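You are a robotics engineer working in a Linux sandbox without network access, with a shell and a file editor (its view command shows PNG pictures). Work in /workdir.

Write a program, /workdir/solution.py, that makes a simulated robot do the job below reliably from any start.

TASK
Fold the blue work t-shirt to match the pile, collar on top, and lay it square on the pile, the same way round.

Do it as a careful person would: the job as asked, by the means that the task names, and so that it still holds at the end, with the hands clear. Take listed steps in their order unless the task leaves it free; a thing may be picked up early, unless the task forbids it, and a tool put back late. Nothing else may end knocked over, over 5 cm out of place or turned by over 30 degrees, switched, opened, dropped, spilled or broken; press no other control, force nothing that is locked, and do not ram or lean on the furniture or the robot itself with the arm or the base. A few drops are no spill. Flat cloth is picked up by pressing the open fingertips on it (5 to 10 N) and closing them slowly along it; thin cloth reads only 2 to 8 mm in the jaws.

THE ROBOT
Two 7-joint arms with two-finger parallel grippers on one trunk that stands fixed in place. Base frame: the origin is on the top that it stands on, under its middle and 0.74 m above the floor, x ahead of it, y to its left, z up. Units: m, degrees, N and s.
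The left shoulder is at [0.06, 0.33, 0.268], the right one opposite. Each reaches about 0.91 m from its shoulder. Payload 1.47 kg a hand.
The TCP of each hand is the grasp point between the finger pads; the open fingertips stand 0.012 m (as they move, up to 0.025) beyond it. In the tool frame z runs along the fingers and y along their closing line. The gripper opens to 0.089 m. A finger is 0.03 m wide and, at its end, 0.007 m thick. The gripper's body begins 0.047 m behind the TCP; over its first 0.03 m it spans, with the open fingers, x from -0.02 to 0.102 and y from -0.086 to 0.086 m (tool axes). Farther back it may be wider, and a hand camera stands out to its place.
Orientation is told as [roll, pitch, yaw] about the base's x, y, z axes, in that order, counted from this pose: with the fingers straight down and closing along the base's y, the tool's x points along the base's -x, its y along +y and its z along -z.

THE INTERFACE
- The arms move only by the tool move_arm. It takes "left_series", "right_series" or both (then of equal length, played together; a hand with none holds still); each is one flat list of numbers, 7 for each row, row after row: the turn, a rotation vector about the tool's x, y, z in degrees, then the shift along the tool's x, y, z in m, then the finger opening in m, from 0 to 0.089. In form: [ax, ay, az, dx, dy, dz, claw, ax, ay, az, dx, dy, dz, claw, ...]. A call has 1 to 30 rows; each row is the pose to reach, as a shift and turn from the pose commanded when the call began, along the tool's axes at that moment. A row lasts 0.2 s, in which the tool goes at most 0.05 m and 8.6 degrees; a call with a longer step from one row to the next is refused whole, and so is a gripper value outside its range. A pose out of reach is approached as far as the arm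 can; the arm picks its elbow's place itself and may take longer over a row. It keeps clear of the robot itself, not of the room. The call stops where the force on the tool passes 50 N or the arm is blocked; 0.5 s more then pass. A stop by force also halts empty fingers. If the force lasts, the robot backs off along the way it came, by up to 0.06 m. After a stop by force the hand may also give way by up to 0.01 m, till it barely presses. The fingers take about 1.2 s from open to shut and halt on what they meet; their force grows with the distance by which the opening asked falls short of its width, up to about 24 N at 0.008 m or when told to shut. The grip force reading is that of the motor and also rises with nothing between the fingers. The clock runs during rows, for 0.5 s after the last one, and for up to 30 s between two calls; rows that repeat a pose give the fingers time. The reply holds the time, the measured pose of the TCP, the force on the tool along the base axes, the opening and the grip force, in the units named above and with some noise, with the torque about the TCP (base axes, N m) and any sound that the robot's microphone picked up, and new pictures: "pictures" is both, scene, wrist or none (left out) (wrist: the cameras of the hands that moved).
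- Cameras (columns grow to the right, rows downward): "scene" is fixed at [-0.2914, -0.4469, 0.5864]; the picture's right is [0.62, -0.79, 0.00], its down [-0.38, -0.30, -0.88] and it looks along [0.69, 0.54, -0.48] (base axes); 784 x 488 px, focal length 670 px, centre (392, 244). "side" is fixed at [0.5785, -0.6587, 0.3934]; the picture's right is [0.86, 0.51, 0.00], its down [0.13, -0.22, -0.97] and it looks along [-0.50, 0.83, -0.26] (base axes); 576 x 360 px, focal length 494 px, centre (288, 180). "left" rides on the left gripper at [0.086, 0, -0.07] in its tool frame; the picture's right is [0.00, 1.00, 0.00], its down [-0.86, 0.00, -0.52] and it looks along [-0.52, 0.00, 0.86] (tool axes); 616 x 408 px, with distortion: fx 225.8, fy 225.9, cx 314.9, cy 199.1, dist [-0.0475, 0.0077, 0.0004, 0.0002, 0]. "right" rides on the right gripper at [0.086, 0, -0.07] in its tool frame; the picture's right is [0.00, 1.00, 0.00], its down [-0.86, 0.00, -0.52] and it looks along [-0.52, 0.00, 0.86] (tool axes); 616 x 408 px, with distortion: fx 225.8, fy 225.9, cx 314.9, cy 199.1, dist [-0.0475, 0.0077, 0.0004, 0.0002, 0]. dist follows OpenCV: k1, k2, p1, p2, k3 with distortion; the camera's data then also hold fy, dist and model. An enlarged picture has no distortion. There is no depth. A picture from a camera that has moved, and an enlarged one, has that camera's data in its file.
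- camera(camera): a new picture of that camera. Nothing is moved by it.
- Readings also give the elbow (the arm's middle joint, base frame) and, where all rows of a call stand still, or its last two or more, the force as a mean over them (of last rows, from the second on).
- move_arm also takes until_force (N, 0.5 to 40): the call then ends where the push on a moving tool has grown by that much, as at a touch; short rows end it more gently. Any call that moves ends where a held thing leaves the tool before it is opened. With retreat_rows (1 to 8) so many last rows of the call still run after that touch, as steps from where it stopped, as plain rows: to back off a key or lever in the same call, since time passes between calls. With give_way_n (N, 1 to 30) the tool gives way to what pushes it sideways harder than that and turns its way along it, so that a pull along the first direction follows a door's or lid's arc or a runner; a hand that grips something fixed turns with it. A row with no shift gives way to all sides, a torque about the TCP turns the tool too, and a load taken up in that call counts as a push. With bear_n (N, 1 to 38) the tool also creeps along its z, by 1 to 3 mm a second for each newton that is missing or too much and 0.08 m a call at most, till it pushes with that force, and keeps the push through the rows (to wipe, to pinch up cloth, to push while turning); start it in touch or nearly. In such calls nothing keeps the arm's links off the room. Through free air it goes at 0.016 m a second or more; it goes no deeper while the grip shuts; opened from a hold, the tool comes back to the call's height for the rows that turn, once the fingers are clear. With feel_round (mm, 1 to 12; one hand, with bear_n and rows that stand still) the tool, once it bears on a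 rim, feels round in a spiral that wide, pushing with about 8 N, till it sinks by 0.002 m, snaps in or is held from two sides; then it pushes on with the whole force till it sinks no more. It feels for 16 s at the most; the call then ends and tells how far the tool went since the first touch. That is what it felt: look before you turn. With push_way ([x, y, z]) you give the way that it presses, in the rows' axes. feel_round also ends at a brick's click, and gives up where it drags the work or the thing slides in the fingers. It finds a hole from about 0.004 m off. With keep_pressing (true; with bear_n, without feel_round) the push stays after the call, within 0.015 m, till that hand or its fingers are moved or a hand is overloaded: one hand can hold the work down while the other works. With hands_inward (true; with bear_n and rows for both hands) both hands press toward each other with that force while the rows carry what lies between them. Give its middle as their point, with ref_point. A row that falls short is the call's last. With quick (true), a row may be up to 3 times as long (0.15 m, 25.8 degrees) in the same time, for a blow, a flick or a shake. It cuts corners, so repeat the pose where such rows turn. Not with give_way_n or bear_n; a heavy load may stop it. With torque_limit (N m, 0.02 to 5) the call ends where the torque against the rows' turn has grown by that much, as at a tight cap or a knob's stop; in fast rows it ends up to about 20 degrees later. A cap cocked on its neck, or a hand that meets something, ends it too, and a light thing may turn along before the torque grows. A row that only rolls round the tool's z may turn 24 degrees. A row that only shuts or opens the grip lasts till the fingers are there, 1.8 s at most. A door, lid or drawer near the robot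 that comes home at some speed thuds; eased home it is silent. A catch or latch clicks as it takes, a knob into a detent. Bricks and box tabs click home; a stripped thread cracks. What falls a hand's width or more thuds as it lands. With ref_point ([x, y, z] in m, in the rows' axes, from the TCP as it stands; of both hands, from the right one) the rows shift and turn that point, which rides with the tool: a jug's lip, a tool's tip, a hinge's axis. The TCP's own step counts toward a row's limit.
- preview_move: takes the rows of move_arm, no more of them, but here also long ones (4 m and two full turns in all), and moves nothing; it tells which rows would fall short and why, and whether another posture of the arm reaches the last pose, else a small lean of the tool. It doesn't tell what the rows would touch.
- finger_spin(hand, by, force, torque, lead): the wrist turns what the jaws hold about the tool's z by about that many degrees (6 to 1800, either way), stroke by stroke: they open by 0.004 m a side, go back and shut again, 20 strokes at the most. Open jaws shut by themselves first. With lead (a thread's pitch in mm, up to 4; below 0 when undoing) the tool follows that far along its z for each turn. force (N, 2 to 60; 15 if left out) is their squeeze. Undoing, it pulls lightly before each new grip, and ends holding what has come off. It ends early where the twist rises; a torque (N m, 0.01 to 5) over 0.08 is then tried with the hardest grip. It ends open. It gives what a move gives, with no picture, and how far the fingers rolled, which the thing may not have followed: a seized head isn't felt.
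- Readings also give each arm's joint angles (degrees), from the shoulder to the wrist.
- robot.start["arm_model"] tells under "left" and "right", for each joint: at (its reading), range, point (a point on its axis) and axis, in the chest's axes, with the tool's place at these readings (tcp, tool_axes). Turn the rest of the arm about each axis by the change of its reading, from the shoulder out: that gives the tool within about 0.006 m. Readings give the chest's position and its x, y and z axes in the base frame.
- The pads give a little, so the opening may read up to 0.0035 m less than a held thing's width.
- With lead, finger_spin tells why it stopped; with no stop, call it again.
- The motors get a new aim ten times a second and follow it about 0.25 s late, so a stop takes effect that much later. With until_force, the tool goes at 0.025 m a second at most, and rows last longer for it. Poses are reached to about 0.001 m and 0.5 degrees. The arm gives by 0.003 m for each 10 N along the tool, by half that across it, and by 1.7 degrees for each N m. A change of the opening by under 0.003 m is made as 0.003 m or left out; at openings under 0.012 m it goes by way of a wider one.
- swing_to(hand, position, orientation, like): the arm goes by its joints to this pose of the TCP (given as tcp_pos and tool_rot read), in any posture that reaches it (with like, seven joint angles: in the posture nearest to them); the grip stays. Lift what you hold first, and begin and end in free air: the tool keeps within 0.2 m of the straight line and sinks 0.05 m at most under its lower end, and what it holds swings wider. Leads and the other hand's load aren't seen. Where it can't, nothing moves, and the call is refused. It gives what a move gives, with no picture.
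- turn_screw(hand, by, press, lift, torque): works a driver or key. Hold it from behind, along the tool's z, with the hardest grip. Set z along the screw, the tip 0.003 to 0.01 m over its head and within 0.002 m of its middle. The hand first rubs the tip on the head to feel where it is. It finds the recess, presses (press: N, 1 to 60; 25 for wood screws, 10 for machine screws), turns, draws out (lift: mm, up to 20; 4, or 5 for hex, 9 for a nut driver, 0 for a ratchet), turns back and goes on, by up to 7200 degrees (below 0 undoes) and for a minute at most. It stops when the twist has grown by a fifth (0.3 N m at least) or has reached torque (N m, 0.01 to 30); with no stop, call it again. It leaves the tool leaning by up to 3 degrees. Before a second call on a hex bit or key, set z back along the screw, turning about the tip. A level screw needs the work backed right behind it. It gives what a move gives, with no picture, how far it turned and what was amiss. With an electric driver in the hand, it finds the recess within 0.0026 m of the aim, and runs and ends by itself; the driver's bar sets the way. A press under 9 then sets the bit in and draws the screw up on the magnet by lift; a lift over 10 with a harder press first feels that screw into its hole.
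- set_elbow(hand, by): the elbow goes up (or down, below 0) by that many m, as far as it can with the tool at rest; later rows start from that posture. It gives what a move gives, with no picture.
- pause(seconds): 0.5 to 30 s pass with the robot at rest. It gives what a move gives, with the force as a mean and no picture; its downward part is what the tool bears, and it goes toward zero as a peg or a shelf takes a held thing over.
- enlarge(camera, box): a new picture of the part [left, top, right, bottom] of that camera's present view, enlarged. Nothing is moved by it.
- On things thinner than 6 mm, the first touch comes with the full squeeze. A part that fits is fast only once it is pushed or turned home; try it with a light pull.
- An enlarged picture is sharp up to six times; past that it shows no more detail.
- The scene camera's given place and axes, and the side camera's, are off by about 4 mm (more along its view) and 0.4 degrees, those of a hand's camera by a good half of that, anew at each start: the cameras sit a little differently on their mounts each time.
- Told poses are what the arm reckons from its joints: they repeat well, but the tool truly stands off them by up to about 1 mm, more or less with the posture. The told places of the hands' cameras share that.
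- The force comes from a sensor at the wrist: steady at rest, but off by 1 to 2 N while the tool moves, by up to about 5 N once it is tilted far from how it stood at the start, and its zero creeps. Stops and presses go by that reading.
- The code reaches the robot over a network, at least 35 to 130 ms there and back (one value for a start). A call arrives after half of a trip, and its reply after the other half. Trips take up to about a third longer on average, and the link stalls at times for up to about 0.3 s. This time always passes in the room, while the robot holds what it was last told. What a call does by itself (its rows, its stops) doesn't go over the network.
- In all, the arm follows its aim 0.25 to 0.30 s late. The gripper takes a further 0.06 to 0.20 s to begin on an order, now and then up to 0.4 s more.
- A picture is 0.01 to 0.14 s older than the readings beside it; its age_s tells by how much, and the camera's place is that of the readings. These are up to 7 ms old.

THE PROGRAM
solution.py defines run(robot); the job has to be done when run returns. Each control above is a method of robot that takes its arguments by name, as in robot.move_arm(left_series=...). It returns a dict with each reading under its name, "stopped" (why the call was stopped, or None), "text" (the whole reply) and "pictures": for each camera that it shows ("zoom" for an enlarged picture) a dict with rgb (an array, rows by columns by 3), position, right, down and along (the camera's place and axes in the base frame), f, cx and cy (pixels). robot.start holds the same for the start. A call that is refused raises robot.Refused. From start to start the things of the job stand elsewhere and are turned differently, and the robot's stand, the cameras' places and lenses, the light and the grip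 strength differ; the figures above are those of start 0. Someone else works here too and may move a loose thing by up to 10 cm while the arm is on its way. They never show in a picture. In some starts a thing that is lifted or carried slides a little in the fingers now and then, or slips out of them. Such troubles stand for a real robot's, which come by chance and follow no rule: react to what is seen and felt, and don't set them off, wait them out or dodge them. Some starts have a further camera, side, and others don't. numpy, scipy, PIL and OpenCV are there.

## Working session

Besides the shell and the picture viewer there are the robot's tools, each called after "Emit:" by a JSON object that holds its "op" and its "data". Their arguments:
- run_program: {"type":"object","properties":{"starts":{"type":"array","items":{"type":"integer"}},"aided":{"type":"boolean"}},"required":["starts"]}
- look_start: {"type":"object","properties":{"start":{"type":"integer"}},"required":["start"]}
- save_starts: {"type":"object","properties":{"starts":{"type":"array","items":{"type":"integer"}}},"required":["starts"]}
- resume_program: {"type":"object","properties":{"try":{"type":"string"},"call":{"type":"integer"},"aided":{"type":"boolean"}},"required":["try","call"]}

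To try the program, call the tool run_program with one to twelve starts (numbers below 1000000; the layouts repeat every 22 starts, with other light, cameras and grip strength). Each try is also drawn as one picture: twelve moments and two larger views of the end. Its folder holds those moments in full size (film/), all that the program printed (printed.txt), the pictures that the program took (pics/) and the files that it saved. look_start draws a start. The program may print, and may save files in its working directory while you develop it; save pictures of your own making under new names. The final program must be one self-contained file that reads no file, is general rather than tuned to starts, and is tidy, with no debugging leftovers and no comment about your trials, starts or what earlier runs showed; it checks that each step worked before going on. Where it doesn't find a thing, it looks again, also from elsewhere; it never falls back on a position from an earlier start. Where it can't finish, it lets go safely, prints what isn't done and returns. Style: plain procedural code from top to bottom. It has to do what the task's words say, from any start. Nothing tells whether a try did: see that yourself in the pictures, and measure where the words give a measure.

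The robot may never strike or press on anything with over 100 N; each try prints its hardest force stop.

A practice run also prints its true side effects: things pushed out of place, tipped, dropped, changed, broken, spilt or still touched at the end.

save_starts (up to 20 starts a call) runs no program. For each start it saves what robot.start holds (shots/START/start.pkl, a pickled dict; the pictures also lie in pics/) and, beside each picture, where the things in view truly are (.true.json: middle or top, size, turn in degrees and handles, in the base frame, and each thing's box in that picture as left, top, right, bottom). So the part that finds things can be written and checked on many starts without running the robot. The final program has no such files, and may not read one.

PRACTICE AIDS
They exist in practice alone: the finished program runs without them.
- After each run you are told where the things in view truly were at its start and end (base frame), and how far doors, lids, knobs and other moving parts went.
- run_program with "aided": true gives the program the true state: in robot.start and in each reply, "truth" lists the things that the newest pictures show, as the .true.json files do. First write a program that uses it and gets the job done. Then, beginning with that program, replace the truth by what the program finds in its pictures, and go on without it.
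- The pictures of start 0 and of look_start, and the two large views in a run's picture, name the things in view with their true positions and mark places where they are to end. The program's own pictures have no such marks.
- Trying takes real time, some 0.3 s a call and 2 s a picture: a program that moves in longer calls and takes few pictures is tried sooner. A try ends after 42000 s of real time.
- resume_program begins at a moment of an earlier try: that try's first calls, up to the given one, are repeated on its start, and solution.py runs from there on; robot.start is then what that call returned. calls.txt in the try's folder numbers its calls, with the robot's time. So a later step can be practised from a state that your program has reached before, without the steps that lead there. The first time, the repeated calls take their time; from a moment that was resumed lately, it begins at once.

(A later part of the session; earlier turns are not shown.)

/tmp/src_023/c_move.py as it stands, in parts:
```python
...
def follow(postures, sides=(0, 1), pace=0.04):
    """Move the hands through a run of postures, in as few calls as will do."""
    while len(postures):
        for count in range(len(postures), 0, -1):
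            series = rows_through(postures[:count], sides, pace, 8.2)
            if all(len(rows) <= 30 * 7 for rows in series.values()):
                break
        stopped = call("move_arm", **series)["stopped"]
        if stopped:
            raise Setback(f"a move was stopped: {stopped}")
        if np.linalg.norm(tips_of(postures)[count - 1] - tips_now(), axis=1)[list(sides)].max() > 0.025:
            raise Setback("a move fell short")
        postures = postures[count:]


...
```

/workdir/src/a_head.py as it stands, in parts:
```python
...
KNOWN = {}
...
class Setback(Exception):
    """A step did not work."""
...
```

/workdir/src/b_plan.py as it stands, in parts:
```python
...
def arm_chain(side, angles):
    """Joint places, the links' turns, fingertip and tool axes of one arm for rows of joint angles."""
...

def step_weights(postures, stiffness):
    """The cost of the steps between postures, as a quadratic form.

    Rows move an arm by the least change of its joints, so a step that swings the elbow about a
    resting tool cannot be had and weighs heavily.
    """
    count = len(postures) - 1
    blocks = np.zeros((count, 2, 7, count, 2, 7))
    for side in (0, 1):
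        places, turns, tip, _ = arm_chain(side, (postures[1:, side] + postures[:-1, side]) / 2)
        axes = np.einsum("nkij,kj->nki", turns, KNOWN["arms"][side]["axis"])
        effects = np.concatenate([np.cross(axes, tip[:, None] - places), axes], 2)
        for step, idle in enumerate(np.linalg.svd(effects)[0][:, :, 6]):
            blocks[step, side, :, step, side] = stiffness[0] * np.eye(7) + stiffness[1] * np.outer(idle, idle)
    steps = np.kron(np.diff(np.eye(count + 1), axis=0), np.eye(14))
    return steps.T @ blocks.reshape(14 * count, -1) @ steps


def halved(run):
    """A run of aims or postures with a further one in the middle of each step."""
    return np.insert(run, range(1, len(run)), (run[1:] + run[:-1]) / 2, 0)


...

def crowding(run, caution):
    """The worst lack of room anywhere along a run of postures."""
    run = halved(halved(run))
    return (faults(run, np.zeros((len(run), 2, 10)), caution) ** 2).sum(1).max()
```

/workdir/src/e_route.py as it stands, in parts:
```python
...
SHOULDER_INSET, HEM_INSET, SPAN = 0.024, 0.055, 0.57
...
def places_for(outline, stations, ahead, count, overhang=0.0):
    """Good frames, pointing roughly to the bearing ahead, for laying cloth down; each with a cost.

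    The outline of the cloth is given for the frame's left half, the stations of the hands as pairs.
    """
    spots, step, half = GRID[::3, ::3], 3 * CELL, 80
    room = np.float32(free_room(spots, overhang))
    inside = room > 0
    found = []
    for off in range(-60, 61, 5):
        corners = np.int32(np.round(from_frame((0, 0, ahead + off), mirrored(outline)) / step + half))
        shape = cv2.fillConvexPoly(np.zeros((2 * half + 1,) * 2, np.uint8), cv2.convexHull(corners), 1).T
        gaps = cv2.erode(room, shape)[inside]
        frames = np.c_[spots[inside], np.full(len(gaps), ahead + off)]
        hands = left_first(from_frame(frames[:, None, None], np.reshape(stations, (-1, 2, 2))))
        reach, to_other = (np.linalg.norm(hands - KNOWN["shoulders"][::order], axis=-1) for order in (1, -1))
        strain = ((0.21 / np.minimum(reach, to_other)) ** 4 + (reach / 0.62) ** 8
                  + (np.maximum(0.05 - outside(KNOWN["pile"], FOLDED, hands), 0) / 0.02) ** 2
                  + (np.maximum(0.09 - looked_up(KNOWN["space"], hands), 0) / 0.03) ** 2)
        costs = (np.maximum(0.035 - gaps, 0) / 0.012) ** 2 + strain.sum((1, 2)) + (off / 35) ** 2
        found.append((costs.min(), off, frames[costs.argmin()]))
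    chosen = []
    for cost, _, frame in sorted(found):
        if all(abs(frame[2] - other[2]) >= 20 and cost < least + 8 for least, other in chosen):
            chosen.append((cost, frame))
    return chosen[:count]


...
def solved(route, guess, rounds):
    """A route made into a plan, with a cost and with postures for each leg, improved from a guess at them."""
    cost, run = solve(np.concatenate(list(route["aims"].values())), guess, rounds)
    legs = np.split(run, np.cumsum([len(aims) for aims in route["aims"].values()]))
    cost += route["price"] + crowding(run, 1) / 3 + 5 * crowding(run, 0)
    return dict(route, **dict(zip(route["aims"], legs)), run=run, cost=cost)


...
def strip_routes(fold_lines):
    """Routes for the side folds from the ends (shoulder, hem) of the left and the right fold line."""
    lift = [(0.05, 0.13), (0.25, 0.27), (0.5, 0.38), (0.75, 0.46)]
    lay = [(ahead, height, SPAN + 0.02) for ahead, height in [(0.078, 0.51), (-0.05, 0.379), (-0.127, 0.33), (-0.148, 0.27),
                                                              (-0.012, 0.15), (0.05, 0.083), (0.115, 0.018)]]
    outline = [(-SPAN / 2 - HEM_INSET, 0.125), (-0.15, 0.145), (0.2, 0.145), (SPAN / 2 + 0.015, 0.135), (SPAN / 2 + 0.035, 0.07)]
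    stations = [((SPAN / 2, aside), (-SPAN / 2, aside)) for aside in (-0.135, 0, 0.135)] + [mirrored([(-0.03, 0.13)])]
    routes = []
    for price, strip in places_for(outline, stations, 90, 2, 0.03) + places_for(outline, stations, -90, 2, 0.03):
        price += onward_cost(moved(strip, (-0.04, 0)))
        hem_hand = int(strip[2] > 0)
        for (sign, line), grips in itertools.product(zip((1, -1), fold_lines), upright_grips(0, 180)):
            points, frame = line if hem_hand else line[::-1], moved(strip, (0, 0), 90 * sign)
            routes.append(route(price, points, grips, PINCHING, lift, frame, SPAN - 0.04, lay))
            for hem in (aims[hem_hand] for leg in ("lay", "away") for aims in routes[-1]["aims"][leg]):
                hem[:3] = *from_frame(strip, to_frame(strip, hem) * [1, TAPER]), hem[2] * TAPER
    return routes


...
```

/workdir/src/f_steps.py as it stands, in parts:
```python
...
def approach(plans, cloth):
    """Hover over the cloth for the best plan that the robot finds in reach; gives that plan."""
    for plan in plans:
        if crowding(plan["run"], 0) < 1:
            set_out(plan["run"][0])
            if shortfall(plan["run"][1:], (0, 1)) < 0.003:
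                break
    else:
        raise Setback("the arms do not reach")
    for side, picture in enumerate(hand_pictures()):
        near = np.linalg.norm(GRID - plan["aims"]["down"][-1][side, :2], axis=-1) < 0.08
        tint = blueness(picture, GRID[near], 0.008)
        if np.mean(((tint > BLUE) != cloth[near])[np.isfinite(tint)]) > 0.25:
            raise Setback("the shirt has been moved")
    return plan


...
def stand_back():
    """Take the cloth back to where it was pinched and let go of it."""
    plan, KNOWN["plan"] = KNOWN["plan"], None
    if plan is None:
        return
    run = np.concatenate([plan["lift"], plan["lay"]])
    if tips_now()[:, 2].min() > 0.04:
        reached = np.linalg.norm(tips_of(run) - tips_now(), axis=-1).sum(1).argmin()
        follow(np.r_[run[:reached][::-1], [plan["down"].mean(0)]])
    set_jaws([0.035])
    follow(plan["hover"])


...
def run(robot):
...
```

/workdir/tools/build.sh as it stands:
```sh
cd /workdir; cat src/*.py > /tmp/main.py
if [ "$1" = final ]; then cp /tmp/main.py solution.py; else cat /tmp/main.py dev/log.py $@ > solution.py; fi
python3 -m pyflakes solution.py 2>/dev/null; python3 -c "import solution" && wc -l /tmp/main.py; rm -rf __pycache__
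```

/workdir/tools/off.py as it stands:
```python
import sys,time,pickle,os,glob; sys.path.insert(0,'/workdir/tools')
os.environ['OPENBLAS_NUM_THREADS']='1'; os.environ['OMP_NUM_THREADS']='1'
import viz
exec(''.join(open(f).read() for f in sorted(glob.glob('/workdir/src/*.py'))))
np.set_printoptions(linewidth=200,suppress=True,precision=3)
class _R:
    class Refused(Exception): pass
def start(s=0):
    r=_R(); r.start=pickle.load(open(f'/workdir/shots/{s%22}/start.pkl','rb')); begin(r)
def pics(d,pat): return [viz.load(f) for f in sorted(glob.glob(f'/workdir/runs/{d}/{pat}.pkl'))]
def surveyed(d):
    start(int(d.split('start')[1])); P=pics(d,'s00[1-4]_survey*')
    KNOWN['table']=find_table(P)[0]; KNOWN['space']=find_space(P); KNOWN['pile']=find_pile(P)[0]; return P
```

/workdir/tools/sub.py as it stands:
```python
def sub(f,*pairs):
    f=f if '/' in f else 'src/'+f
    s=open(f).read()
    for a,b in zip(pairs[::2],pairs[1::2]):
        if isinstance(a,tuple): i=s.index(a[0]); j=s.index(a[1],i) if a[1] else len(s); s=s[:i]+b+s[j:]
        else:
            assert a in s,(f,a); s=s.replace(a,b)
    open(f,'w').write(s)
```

View /workdir/view/a.jpg

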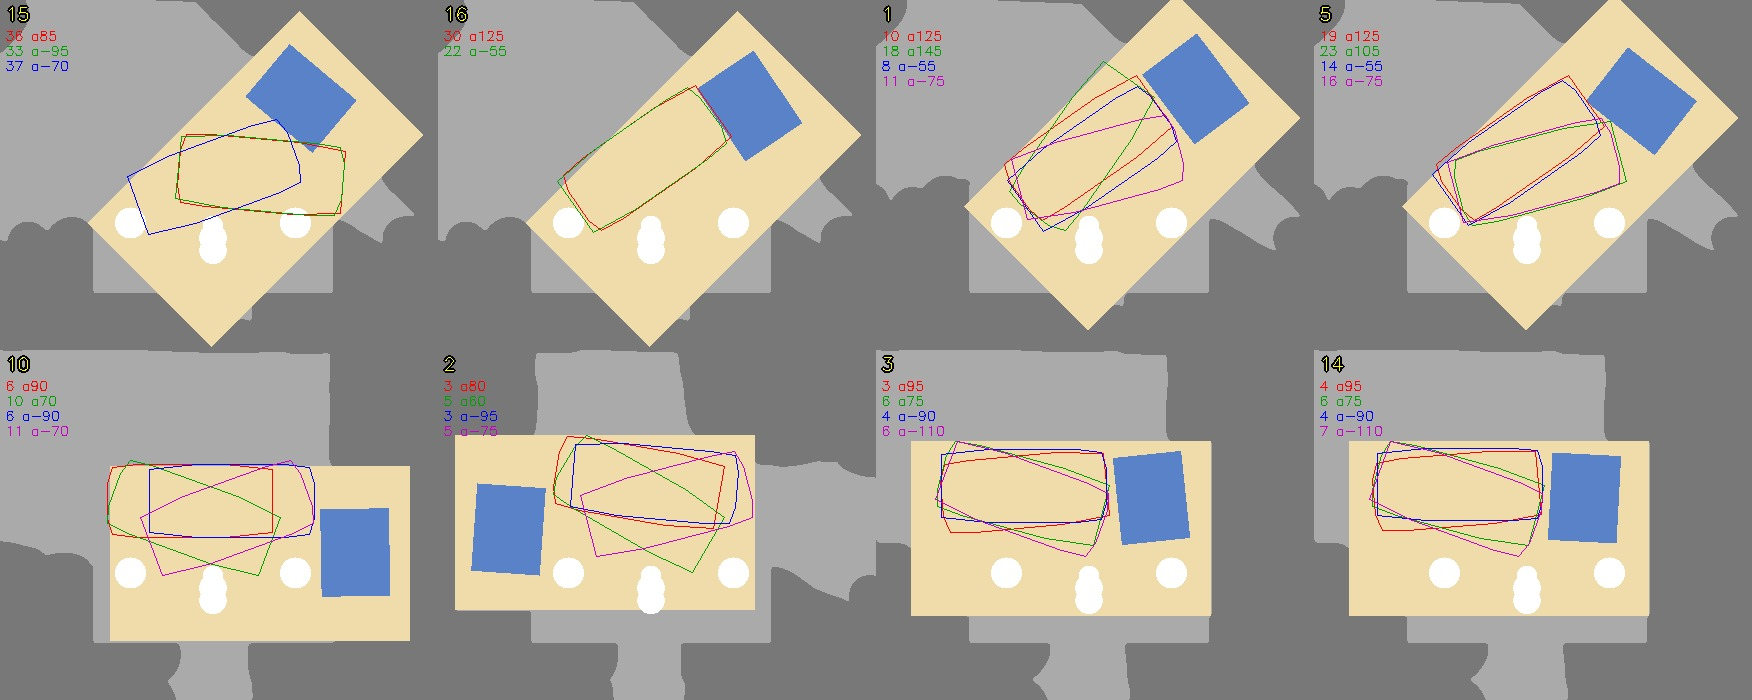

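```bash
cd /workdir && cat > /tmp/ed.py <<'E'
exec(open('tools/sub.py').read())
sub('e_route.py','(-SPAN / 2 - HEM_INSET, 0.125), (-0.15, 0.145), (0.2, 0.145), (SPAN / 2 + 0.015, 0.135), (SPAN / 2 + 0.035, 0.07)',
'(-SPAN / 2 - 0.015, 0.125), (-0.15, 0.14), (0.2, 0.145), (SPAN / 2 + 0.015, 0.14), (SPAN / 2 + 0.04, 0.07)',
'costs = (np.maximum(0.035 - gaps, 0) / 0.012) ** 2 + strain','costs = (np.maximum(0.04 - gaps, 0) / 0.017) ** 3 + strain')
E
python3 /tmp/ed.py; python3 tools/draw.py 3 15,16,5,19; cp view/a.jpg /tmp/a1.jpg; python3 tools/draw.py 2 15,16,5,10; cp view/a.jpg /tmp/a2.jpg;  python3 tools/draw.py 1 15,16,5,10; python3 -c "
import cv2,numpy as np
cv2.imwrite('view/a.jpg',np.vstack([cv2.imread(f) for f in ('/tmp/a1.jpg','/tmp/a2.jpg','view/a.jpg')]))"
```

```text
(no output)
```

View /workdir/view/a.jpg

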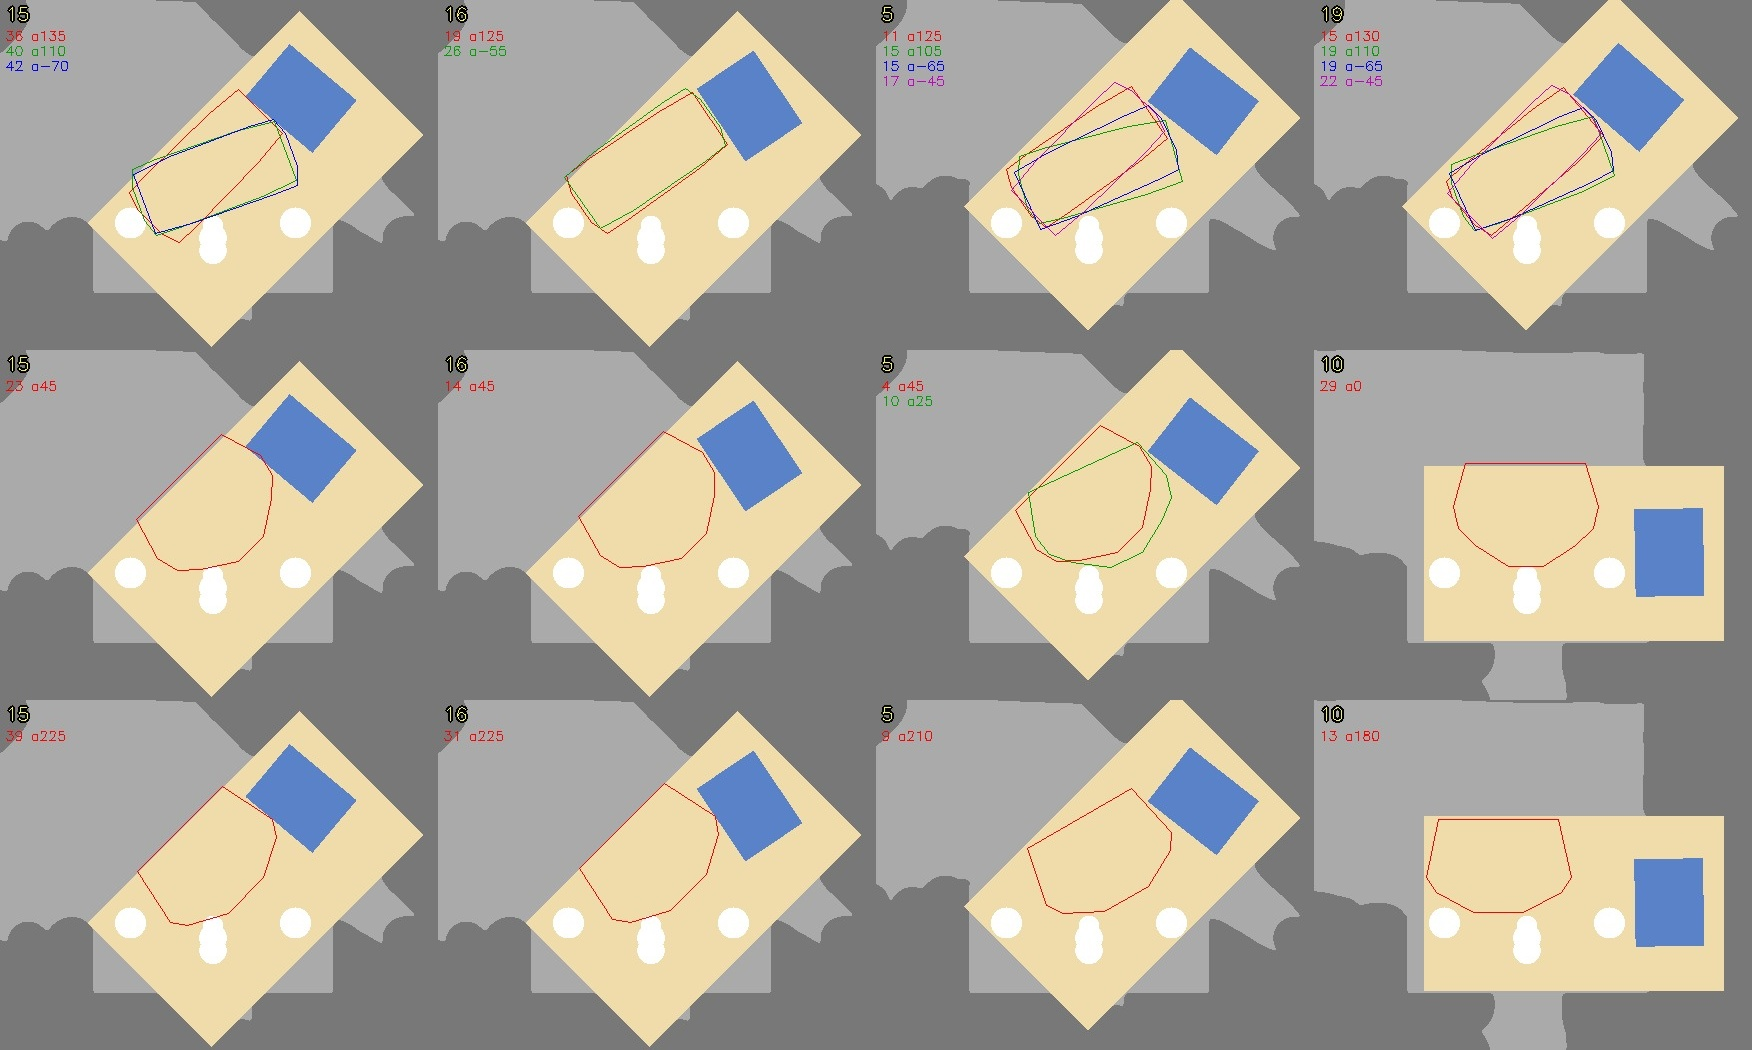

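```bash
cd /workdir && (python3 tools/plantest.py 34 15,19 & python3 tools/plantest.py 34 16,5 > /tmp/o2; wait; cat /tmp/o2); grep -n -B3 -A8 STOPPED runs/023_start39/log.txt | cut -c1-220 | head -40; grep -n STOPPED runs/020_start60/log.txt -B3| cut -c1-220
```

```text
15 ('b', 0.558, -0.352, 140)
   strips ([0.32, -0.01, 135.0], 36, 10) ([0.26, -0.05, 110.0], 40, 16) ([0.22, 0.03, -70.0], 42, 19)
  P3 30s [71, 77] price 56 [  0.244  -0.01  200.   ] err 0.001 dq 1 hard 0.0 0.296 0.214 body 0.017 arms 0.008 
  P4 68s [26, 29, 31] price 0 [ 0.556 -0.35  50.   ] err 0.001 dq 60 hard 0.0 0.074 0.296 body 0.061 arms 0.014 Llean@9:2
19 ('B', 0.563, -0.407, 139)
   strips ([0.34, -0.03, 130.0], 15, 12) ([0.28, -0.07, 110.0], 19, 13) ([0.25, 0.02, -65.0], 19, 14) ([0.27, 0.04, -45.0], 22, 9)
  P3 40s [43, 44] price 27 [  0.31    0.002 220.   ] err 0.000 dq 2 hard 0.0 0.325 0.246 body 0.025 arms 0.026 Llean@9:3
  P4 57s [16, 23, 29] price 0 [ 0.558 -0.403 49.   ] err 0.001 dq 4 hard 0.0 0.114 0.063 body 0.026 arms 0.017 
16 ('b', 0.528, -0.394, 124)
   strips ([0.33, -0.02, 125.0], 19, 9) ([0.29, 0.06, -55.0], 26, 5)
  P3 35s [49, 51, 54] price 28 [  0.304   0.008 215.   ] err 0.003 dq 1 hard 0.1 0.282 0.284 body 0.017 arms 0.021 Rlow22@14:3
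  P4 64s [11, 19, 23] price 0 [ 0.527 -0.392 34.   ] err 0.000 dq 4 hard 0.0 0.077 0.122 body 0.026 arms 0.016 
5 ('B', 0.547, -0.457, 142)
   strips ([0.35, -0.03, 125.0], 11, 23) ([0.28, -0.09, 105.0], 15, 25) ([0.26, 0.01, -65.0], 15, 25) ([0.28, 0.04, -45.0], 17, 21)
  P3 34s [50, 51, 52, 57] price 34 [  0.328   0.002 215.   ] err 0.000 dq 2 hard 0.0 0.299 0.230 body 0.046 arms 0.023 Llean@9:3
  P4 82s [31, 41, 54, 62] price 0 [ 0.541 -0.453 52.   ] err 0.012 dq 5 hard 0.0 0.097 0.191 body 0.066 arms 0.017 Ltip@9:6 Ltwist@9:2 Ltwist@9:2
32-[47 119]  at [0.184 0.057 0.138] [ 0.332 -0.325  0.137] err [0.002 0.003] dq [3. 2.] w [2.1 2.5] F [1. 0.]
33-[48 125]  at [0.636 0.264 0.695] [ 0.532 -0.126  0.697] err [0.003 0.004] dq [5. 3.] w [1.1 2.5] F [4. 1.]
34-[48 125] PRINT Setback in lay_flat: the left hand does not hold the cloth
35:[49 127] STOPPED move_arm stopped in row 7 (left hand): the held thing left the tool; the commanded pose is now the measured one [ 22. -19.  12.  90. -19.  94.  78.] [  8. -26.   2.  96.   8.  86. -37.]
36-[49 127] PRINT Setback in lay_flat: a move was stopped: stopped in row 7 (left hand): the held thing left the tool; the commanded pose is now the measured one
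37-[49 127] == lay_flat () wall 1416
38-[53 131]   emblem_shows False
39-[53 131]   hem_corners [[ 0.005 -0.312] [ 0.003 -0.309]]
40-[53 131] PRINT Setback in lay_flat: the hem does not lie open
41-[53 131] == open_hem () wall 1539
42-[55 131]   far_ends [[ 0.42   0.093] [ 0.475 -0.311]]
43-[55 131]  plans 18 17.9s [11, 11, 12, 12] [ 0.232 -0.13  20.   ]
44-[62 176]  at [ 0.313 -0.244  0.007] [ 0.509 -0.044  0.008] err [0.001 0.001] dq [6. 1.] w [40.5 40.5] F [1. 0.]
45-[63 184]  pinched [ 0.314 -0.246  0.004] [ 0.51  -0.043  0.003] [4.1 4.8]
46-[64 190]  at [0.08  0.23  0.505] [ 0.417 -0.248  0.507] err [0.003 0.004] dq [8. 1.] w [3.6 4.3] F [6. 6.]
47:[68 193] STOPPED move_arm stopped in row 8 (right hand): the held thing left the tool; the commanded pose is now the measured one [ 114.  -40.  -58.  123.  -16.  146. -152.] [18.  7.  2. 84. -2. 89. 75.]
```

```bash
cd /workdir && cat > /tmp/ed.py <<'E'
exec(open('tools/sub.py').read())
sub('b_plan.py',
'def step_weights(','''def effects(side, angles):
    """How each joint of an arm shifts the fingertip and turns the tool, for rows of joint angles."""
    places, turns, tip, _ = arm_chain(side, angles)
    axes = np.einsum("nkij,kj->nki", turns, KNOWN["arms"][side]["axis"])
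    return np.concatenate([np.cross(axes, tip[:, None] - places), axes], 2)


def step_weights(''',
('        places, turns, tip, _ = arm_chain(side, (postures[1:','            blocks[step'),
'''        for step, idle in enumerate(np.linalg.svd(effects(side, halved(postures)[1::2, side]))[0][:, :, 6]):
''',
'def crowding(','''def drift(run):
    """How far the joints would stray from a run of postures when rows lead the hands through its poses."""
    reached, rows = run[:-1].copy(), 16
    for side in (0, 1):
        _, _, tips, tools = arm_chain(side, run[:, side])
        turns = Rotation.from_matrix(tools[1:] @ tools[:-1].transpose(0, 2, 1)).as_rotvec()
        steps = np.c_[np.diff(tips, axis=0), turns][:, None] / rows
        for _ in range(rows):
            reached[:, side] += np.degrees(steps @ np.linalg.pinv(effects(side, reached[:, side])))[:, 0]
    return np.abs(np.cumsum(reached - run[1:], 0)).max()


def crowding(''')
sub('e_route.py','5 * crowding(run, 0)\n','5 * crowding(run, 0) + max(drift(run) - 5, 0)\n')
sub('c_move.py','''        if stopped:
            raise Setback(f"a move was stopped''','''        if stopped and "held thing" in stopped and KNOWN["plan"] is None:
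            continue
        if stopped:
            raise Setback(f"a move was stopped''')
sub('f_steps.py','''        follow(np.r_[run[:reached][::-1], [plan["down"].mean(0)]])
''','''        for posture in *run[:reached][::-1], plan["down"].mean(0):
            follow(posture[None])
''')
E
python3 /tmp/ed.py; bash tools/build.sh;  (python3 tools/plantest.py 1234 15 & timeout 500 python3 tools/fake.py 3 | cut -c1-160 | head -40 > /tmp/o2; wait; cat /tmp/o2; cut -c1-160 /tmp/fake/log.txt | head -40)
```

```text
1051 /tmp/main.py
15 ('b', 0.558, -0.352, 140)
  P1 34s [56, 56, 56, 56] price 39 [  0.394   0.092 225.   ] err 0.000 dq 3 hard 0.0 0.293 0.283 body 0.025 arms 0.237 
  P2 18s [38, 39] price 23 [ 0.16  -0.148 45.   ] err 0.000 dq 4 hard 0.0 0.360 0.286 body 0.025 arms 0.170 Llean@2:2
   strips ([0.32, -0.01, 135.0], 36, 12) ([0.26, -0.05, 110.0], 40, 39) ([0.22, 0.03, -70.0], 42, 19)
  P3 34s [74, 75, 78, 79] price 47 [  0.292   0.02  225.   ] err 0.004 dq 1 hard 1.1 0.305 0.297 body 0.018 arms 0.022 Rlow22@14:5
  P4 76s [14, 68, 84, 87] price 0 [ 0.556 -0.35  50.   ] err 0.000 dq 3 hard 0.0 0.107 0.123 body 0.027 arms 0.018 
[0 0] == survey () wall 0
[8 0]   find_table (array([ 0.239,  0.109, 90.5  ]), np.float64(0.6063192317360325))
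[8 0]   find_pile (array([   0.369,   -0.245, -174.5  ]), np.float32(0.91999763))
[11 0]  at [0.381 0.24  0.525] [ 0.365 -0.246  0.49 ] err [0. 0.] dq [0. 0.] w [89. 89.] F [0. 0.]
[12 0]   find_print [   0.436   -0.243 -175.338]
[12 0]    -> survey None
[12 0] == open_hem () wall 7
[15 0]   far_ends [[0.266 0.611] [0.293 0.048]]
[15 0]  plans 9 33.5s [9, 10, 10, 11] price 2 [  0.466   0.254 180.   ]
[18 0]  at [0.267 0.613 0.128] [0.294 0.049 0.129] err [0. 0.] dq [0. 1.] w [89. 89.] F [0. 0.]
[19 0]   shortfall 0.0
[22 0]  at [0.265 0.611 0.008] [0.293 0.048 0.008] err [0. 0.] dq [0. 0.] w [45. 45.] F [0. 0.]
[23 0]  pinched [0.265 0.611 0.008] [0.293 0.048 0.008] [7. 7.]
[24 0]  at [0.293 0.601 0.13 ] [0.318 0.039 0.13 ] err [0. 0.] dq [0. 1.] w [7. 7.] F [0. 0.]
[25 0]  at [0.508 0.529 0.559] [ 0.509 -0.02   0.558] err [0. 0.] dq [0. 1.] w [7. 7.] F [0. 0.]
[26 0]  taut 0.550 -> 0.650 lean [32. 34.] w [7. 7.] dF [0. 0.]
[29 0]  at [0.233 0.493 0.08 ] [0.233 0.013 0.08 ] err [0. 0.] dq [0. 0.] w [7. 7.] F [0. 0.]
[31 0]  at [0.236 0.496 0.178] [0.235 0.015 0.179] err [0. 0.] dq [0. 0.] w [35. 35.] F [0. 0.]
[31 0]    -> open_hem None
[31 0] == lay_flat () wall 46
[32 0]  at [0.38  0.24  0.525] [ 0.381 -0.24   0.526] err [0. 0.] dq [0. 0.] w [89. 89.] F [0. 0.]
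[36 0]   emblem_shows True
[36 0]   hem_corners [[0.394 0.518] [0.324 0.055]]
[36 0]  plans 8 19.7s [13, 15, 16, 18] price 3 [0.154 0.296 0.   ]
[39 0]  at [0.364 0.495 0.128] [0.301 0.088 0.129] err [0. 0.] dq [0. 0.] w [89. 89.] F [0. 0.]
[40 0]   shortfall 0.0
[43 0]  at [0.361 0.494 0.008] [0.299 0.086 0.008] err [0. 0.] dq [0. 0.] w [50. 50.] F [0. 0.]
[44 0]  pinched [0.361 0.494 0.008] [0.299 0.086 0.008] [7. 7.]
[45 0]  at [0.349 0.494 0.14 ] [0.292 0.086 0.14 ] err [0. 0.] dq [2. 1.] w [7. 7.] F [0. 0.]
[46 0]  at [0.151 0.497 0.693] [0.15  0.109 0.692] err [0. 0.] dq [1. 2.] w [7. 7.] F [0. 0.]
[47 0]  taut 0.390 -> 0.440 lean [39. 45.] w [7. 7.] dF [0. 0.]
[50 0]  at [0.42  0.508 0.365] [0.42  0.085 0.365] err [0. 0.] dq [1. 4.] w [7. 7.] F [0. 0.]
[52 0]   emblem_shows True
[53 0]  at [0.501 0.507 0.014] [0.502 0.084 0.014] err [0. 0.] dq [1. 3.] w [7. 7.] F [0. 0.]
[55 0]  at [0.503 0.507 0.113] [0.504 0.085 0.113] err [0. 0.] dq [2. 4.] w [35. 35.] F [0. 0.]
[55 0]    -> lay_flat None
[55 0] == fold_sides () wall 73
[56 0]  at [0.38  0.24  0.525] [ 0.38  -0.24   0.525] err [0. 0.] dq [0. 0.] w [89. 89.] F [0. 0.]
[60 0]   hem_corners [[0.394 0.518] [0.324 0.055]]
[60 0]   find_neck (array([  0.169,   0.366, 179.414]), np.float64(0.009536954940290604))
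```

```bash
cd /workdir && sed -i 's/crowding(plan\["run"\], 0) < 1:/crowding(plan["run"], 0) < 3:/' src/f_steps.py && bash tools/build.sh && (nohup python3 tools/plantest.py 1234 0,6,10,1,9,11,12,18,21 > /tmp/p1.txt 2>&1 & nohup python3 tools/plantest.py 1234 2,7,17,3,4,8,13,14,20 > /tmp/p2.txt 2>&1 &)
```

```text
1051 /tmp/main.py
```

Emit:
{"op": "run_program", "data": {"starts": [24,29,23,32,37,25], "aided": true}}

```text
start 24: the program ran to its end; ended at 351 s after 124 calls; force stops 0; side effects: none; picture: runs/024_start24/film.png
truly, at the start (base frame, m): blue work t-shirt middle [0.234, -0.008, 0.019], its own corners (two of the hem, then the upper outer ends) [[0.213, 0.228, 0.002], [0.253, -0.237, 0.002], [0.309, -0.301, 0.017], [0.197, 0.288, 0.016]], the middle of its top edge [0.345, -0.014, 0.011], 30% lying open
truly, at the end (base frame, m): blue work t-shirt middle [0.198, 0.568, 0.073], its own corners (two of the hem, then the upper outer ends) [[0.34, 0.637, 0.064], [0.324, 0.509, 0.067], [0.264, 0.555, 0.071], [0.307, 0.565, 0.072]], the middle of its top edge [0.379, 0.53, 0.061], 30% lying open

start 29: the program ran to its end; ended at 361 s after 124 calls; force stops 0; side effects: none; picture: runs/024_start29/film.png
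truly, at the start (base frame, m): blue work t-shirt middle [0.222, 0.047, 0.019], its own corners (two of the hem, then the upper outer ends) [[0.221, 0.281, 0.002], [0.236, -0.182, 0.002], [0.296, -0.239, 0.013], [0.207, 0.347, 0.017]], the middle of its top edge [0.305, 0.033, 0.038], 30% lying open
truly, at the end (base frame, m): blue work t-shirt middle [0.19, 0.573, 0.073], its own corners (two of the hem, then the upper outer ends) [[0.331, 0.652, 0.069], [0.323, 0.503, 0.064], [0.278, 0.545, 0.068], [0.273, 0.579, 0.065]], the middle of its top edge [0.373, 0.578, 0.061], 30% lying open

start 23: the program ran to its end; ended at 486 s after 168 calls; force stops 0; side effects: none; picture: runs/024_start23/film.png
truly, at the start (base frame, m): blue work t-shirt middle [0.218, 0.029, 0.022], its own corners (two of the hem, then the upper outer ends) [[0.403, -0.119, 0.002], [0.044, 0.171, 0.002], [-0.056, 0.157, 0.02], [0.461, -0.167, 0.009]], the middle of its top edge [0.208, 0.021, 0.047], 28% lying open
truly, at the end (base frame, m): blue work t-shirt middle [0.331, 0.11, 0.018], its own corners (two of the hem, then the upper outer ends) [[0.267, 0.115, 0.021], [0.135, 0.034, 0.002], [0.355, 0.134, 0.024], [0.518, 0.068, 0.003]], the middle of its top edge [0.43, 0.17, 0.001], 21% lying open
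Setback in fold_sides: the back is on top
Setback in fold_sides: the shirt does not lie flat
Setback in fold_sides: the shirt does not lie flat
Setback in lay_flat: a move was stopped: stopped in row 12 (right hand): the held thing left the tool; the commanded pose is now the measured one
Setback in lay_flat: the hem does not lie open
Not done: Hang the shirt from its sleeves and lay it down with its hem open. Hang the shirt from its hem and lay it down flat. Fold both sides of the shirt under it. Halve the shirt and lay it on the pile. See that the shirt lies square on the pile.

start 32: the program ran to its end; ended at 378 s after 129 calls; force stops 0; side effects: work tee is still touched; picture: runs/024_start32/film.png
truly, at the start (base frame, m): blue work t-shirt middle [0.273, -0.003, 0.02], its own corners (two of the hem, then the upper outer ends) [[0.187, -0.225, 0.002], [0.351, 0.211, 0.002], [0.321, 0.3, 0.016], [0.175, -0.293, 0.017]], the middle of its top edge [0.24, 0.03, 0.058], 28% lying open
truly, at the end (base frame, m): blue work t-shirt middle [0.141, -0.576, 0.07], its own corners (two of the hem, then the upper outer ends) [[0.015, -0.707, 0.078], [0.019, -0.466, 0.06], [-0.012, -0.425, 0.048], [0.052, -0.605, 0.064]], the middle of its top edge [-0.04, -0.605, 0.06], 33% lying open

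start 37: the program ran to its end; ended at 348 s after 124 calls; force stops 0; side effects: none; picture: runs/024_start37/film.png
truly, at the start (base frame, m): blue work t-shirt middle [0.209, 0.049, 0.02], its own corners (two of the hem, then the upper outer ends) [[0.403, -0.088, 0.002], [0.021, 0.173, 0.002], [-0.078, 0.17, 0.024], [0.463, -0.129, 0.013]], the middle of its top edge [0.186, 0.021, 0.041], 29% lying open; folded work t-shirt middle [0.558, -0.352, 0.049], turned 140.0 degrees; folded work t-shirt middle [0.553, -0.36, 0.029], turned 141.0 degrees; folded work t-shirt middle [0.551, -0.366, 0.009], turned 138.0 degrees
truly, at the end (base frame, m): blue work t-shirt middle [0.579, -0.344, 0.074], its own corners (two of the hem, then the upper outer ends) [[0.589, -0.507, 0.065], [0.47, -0.413, 0.069], [0.475, -0.378, 0.077], [0.558, -0.44, 0.073]], the middle of its top edge [0.449, -0.474, 0.061], 30% lying open

start 25: the program ran to its end; ended at 349 s after 119 calls; force stops 0; side effects: none; picture: runs/024_start25/film.png
truly, at the start (base frame, m): blue work t-shirt middle [0.293, 0.327, 0.019], its own corners (two of the hem, then the upper outer ends) [[0.279, 0.09, 0.002], [0.301, 0.55, 0.002], [0.243, 0.627, 0.018], [0.28, 0.023, 0.012]], the middle of its top edge [0.209, 0.361, 0.034], 30% lying open; folded work t-shirt middle [0.362, -0.247, 0.049], turned 95.0 degrees; folded work t-shirt middle [0.353, -0.249, 0.029], turned 96.0 degrees
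truly, at the end (base frame, m): blue work t-shirt middle [0.386, -0.254, 0.071], its own corners (two of the hem, then the upper outer ends) [[0.289, -0.427, 0.034], [0.265, -0.241, 0.064], [0.309, -0.27, 0.071], [0.277, -0.307, 0.066]], the middle of its top edge [0.189, -0.255, 0.061], 31% lying open
```

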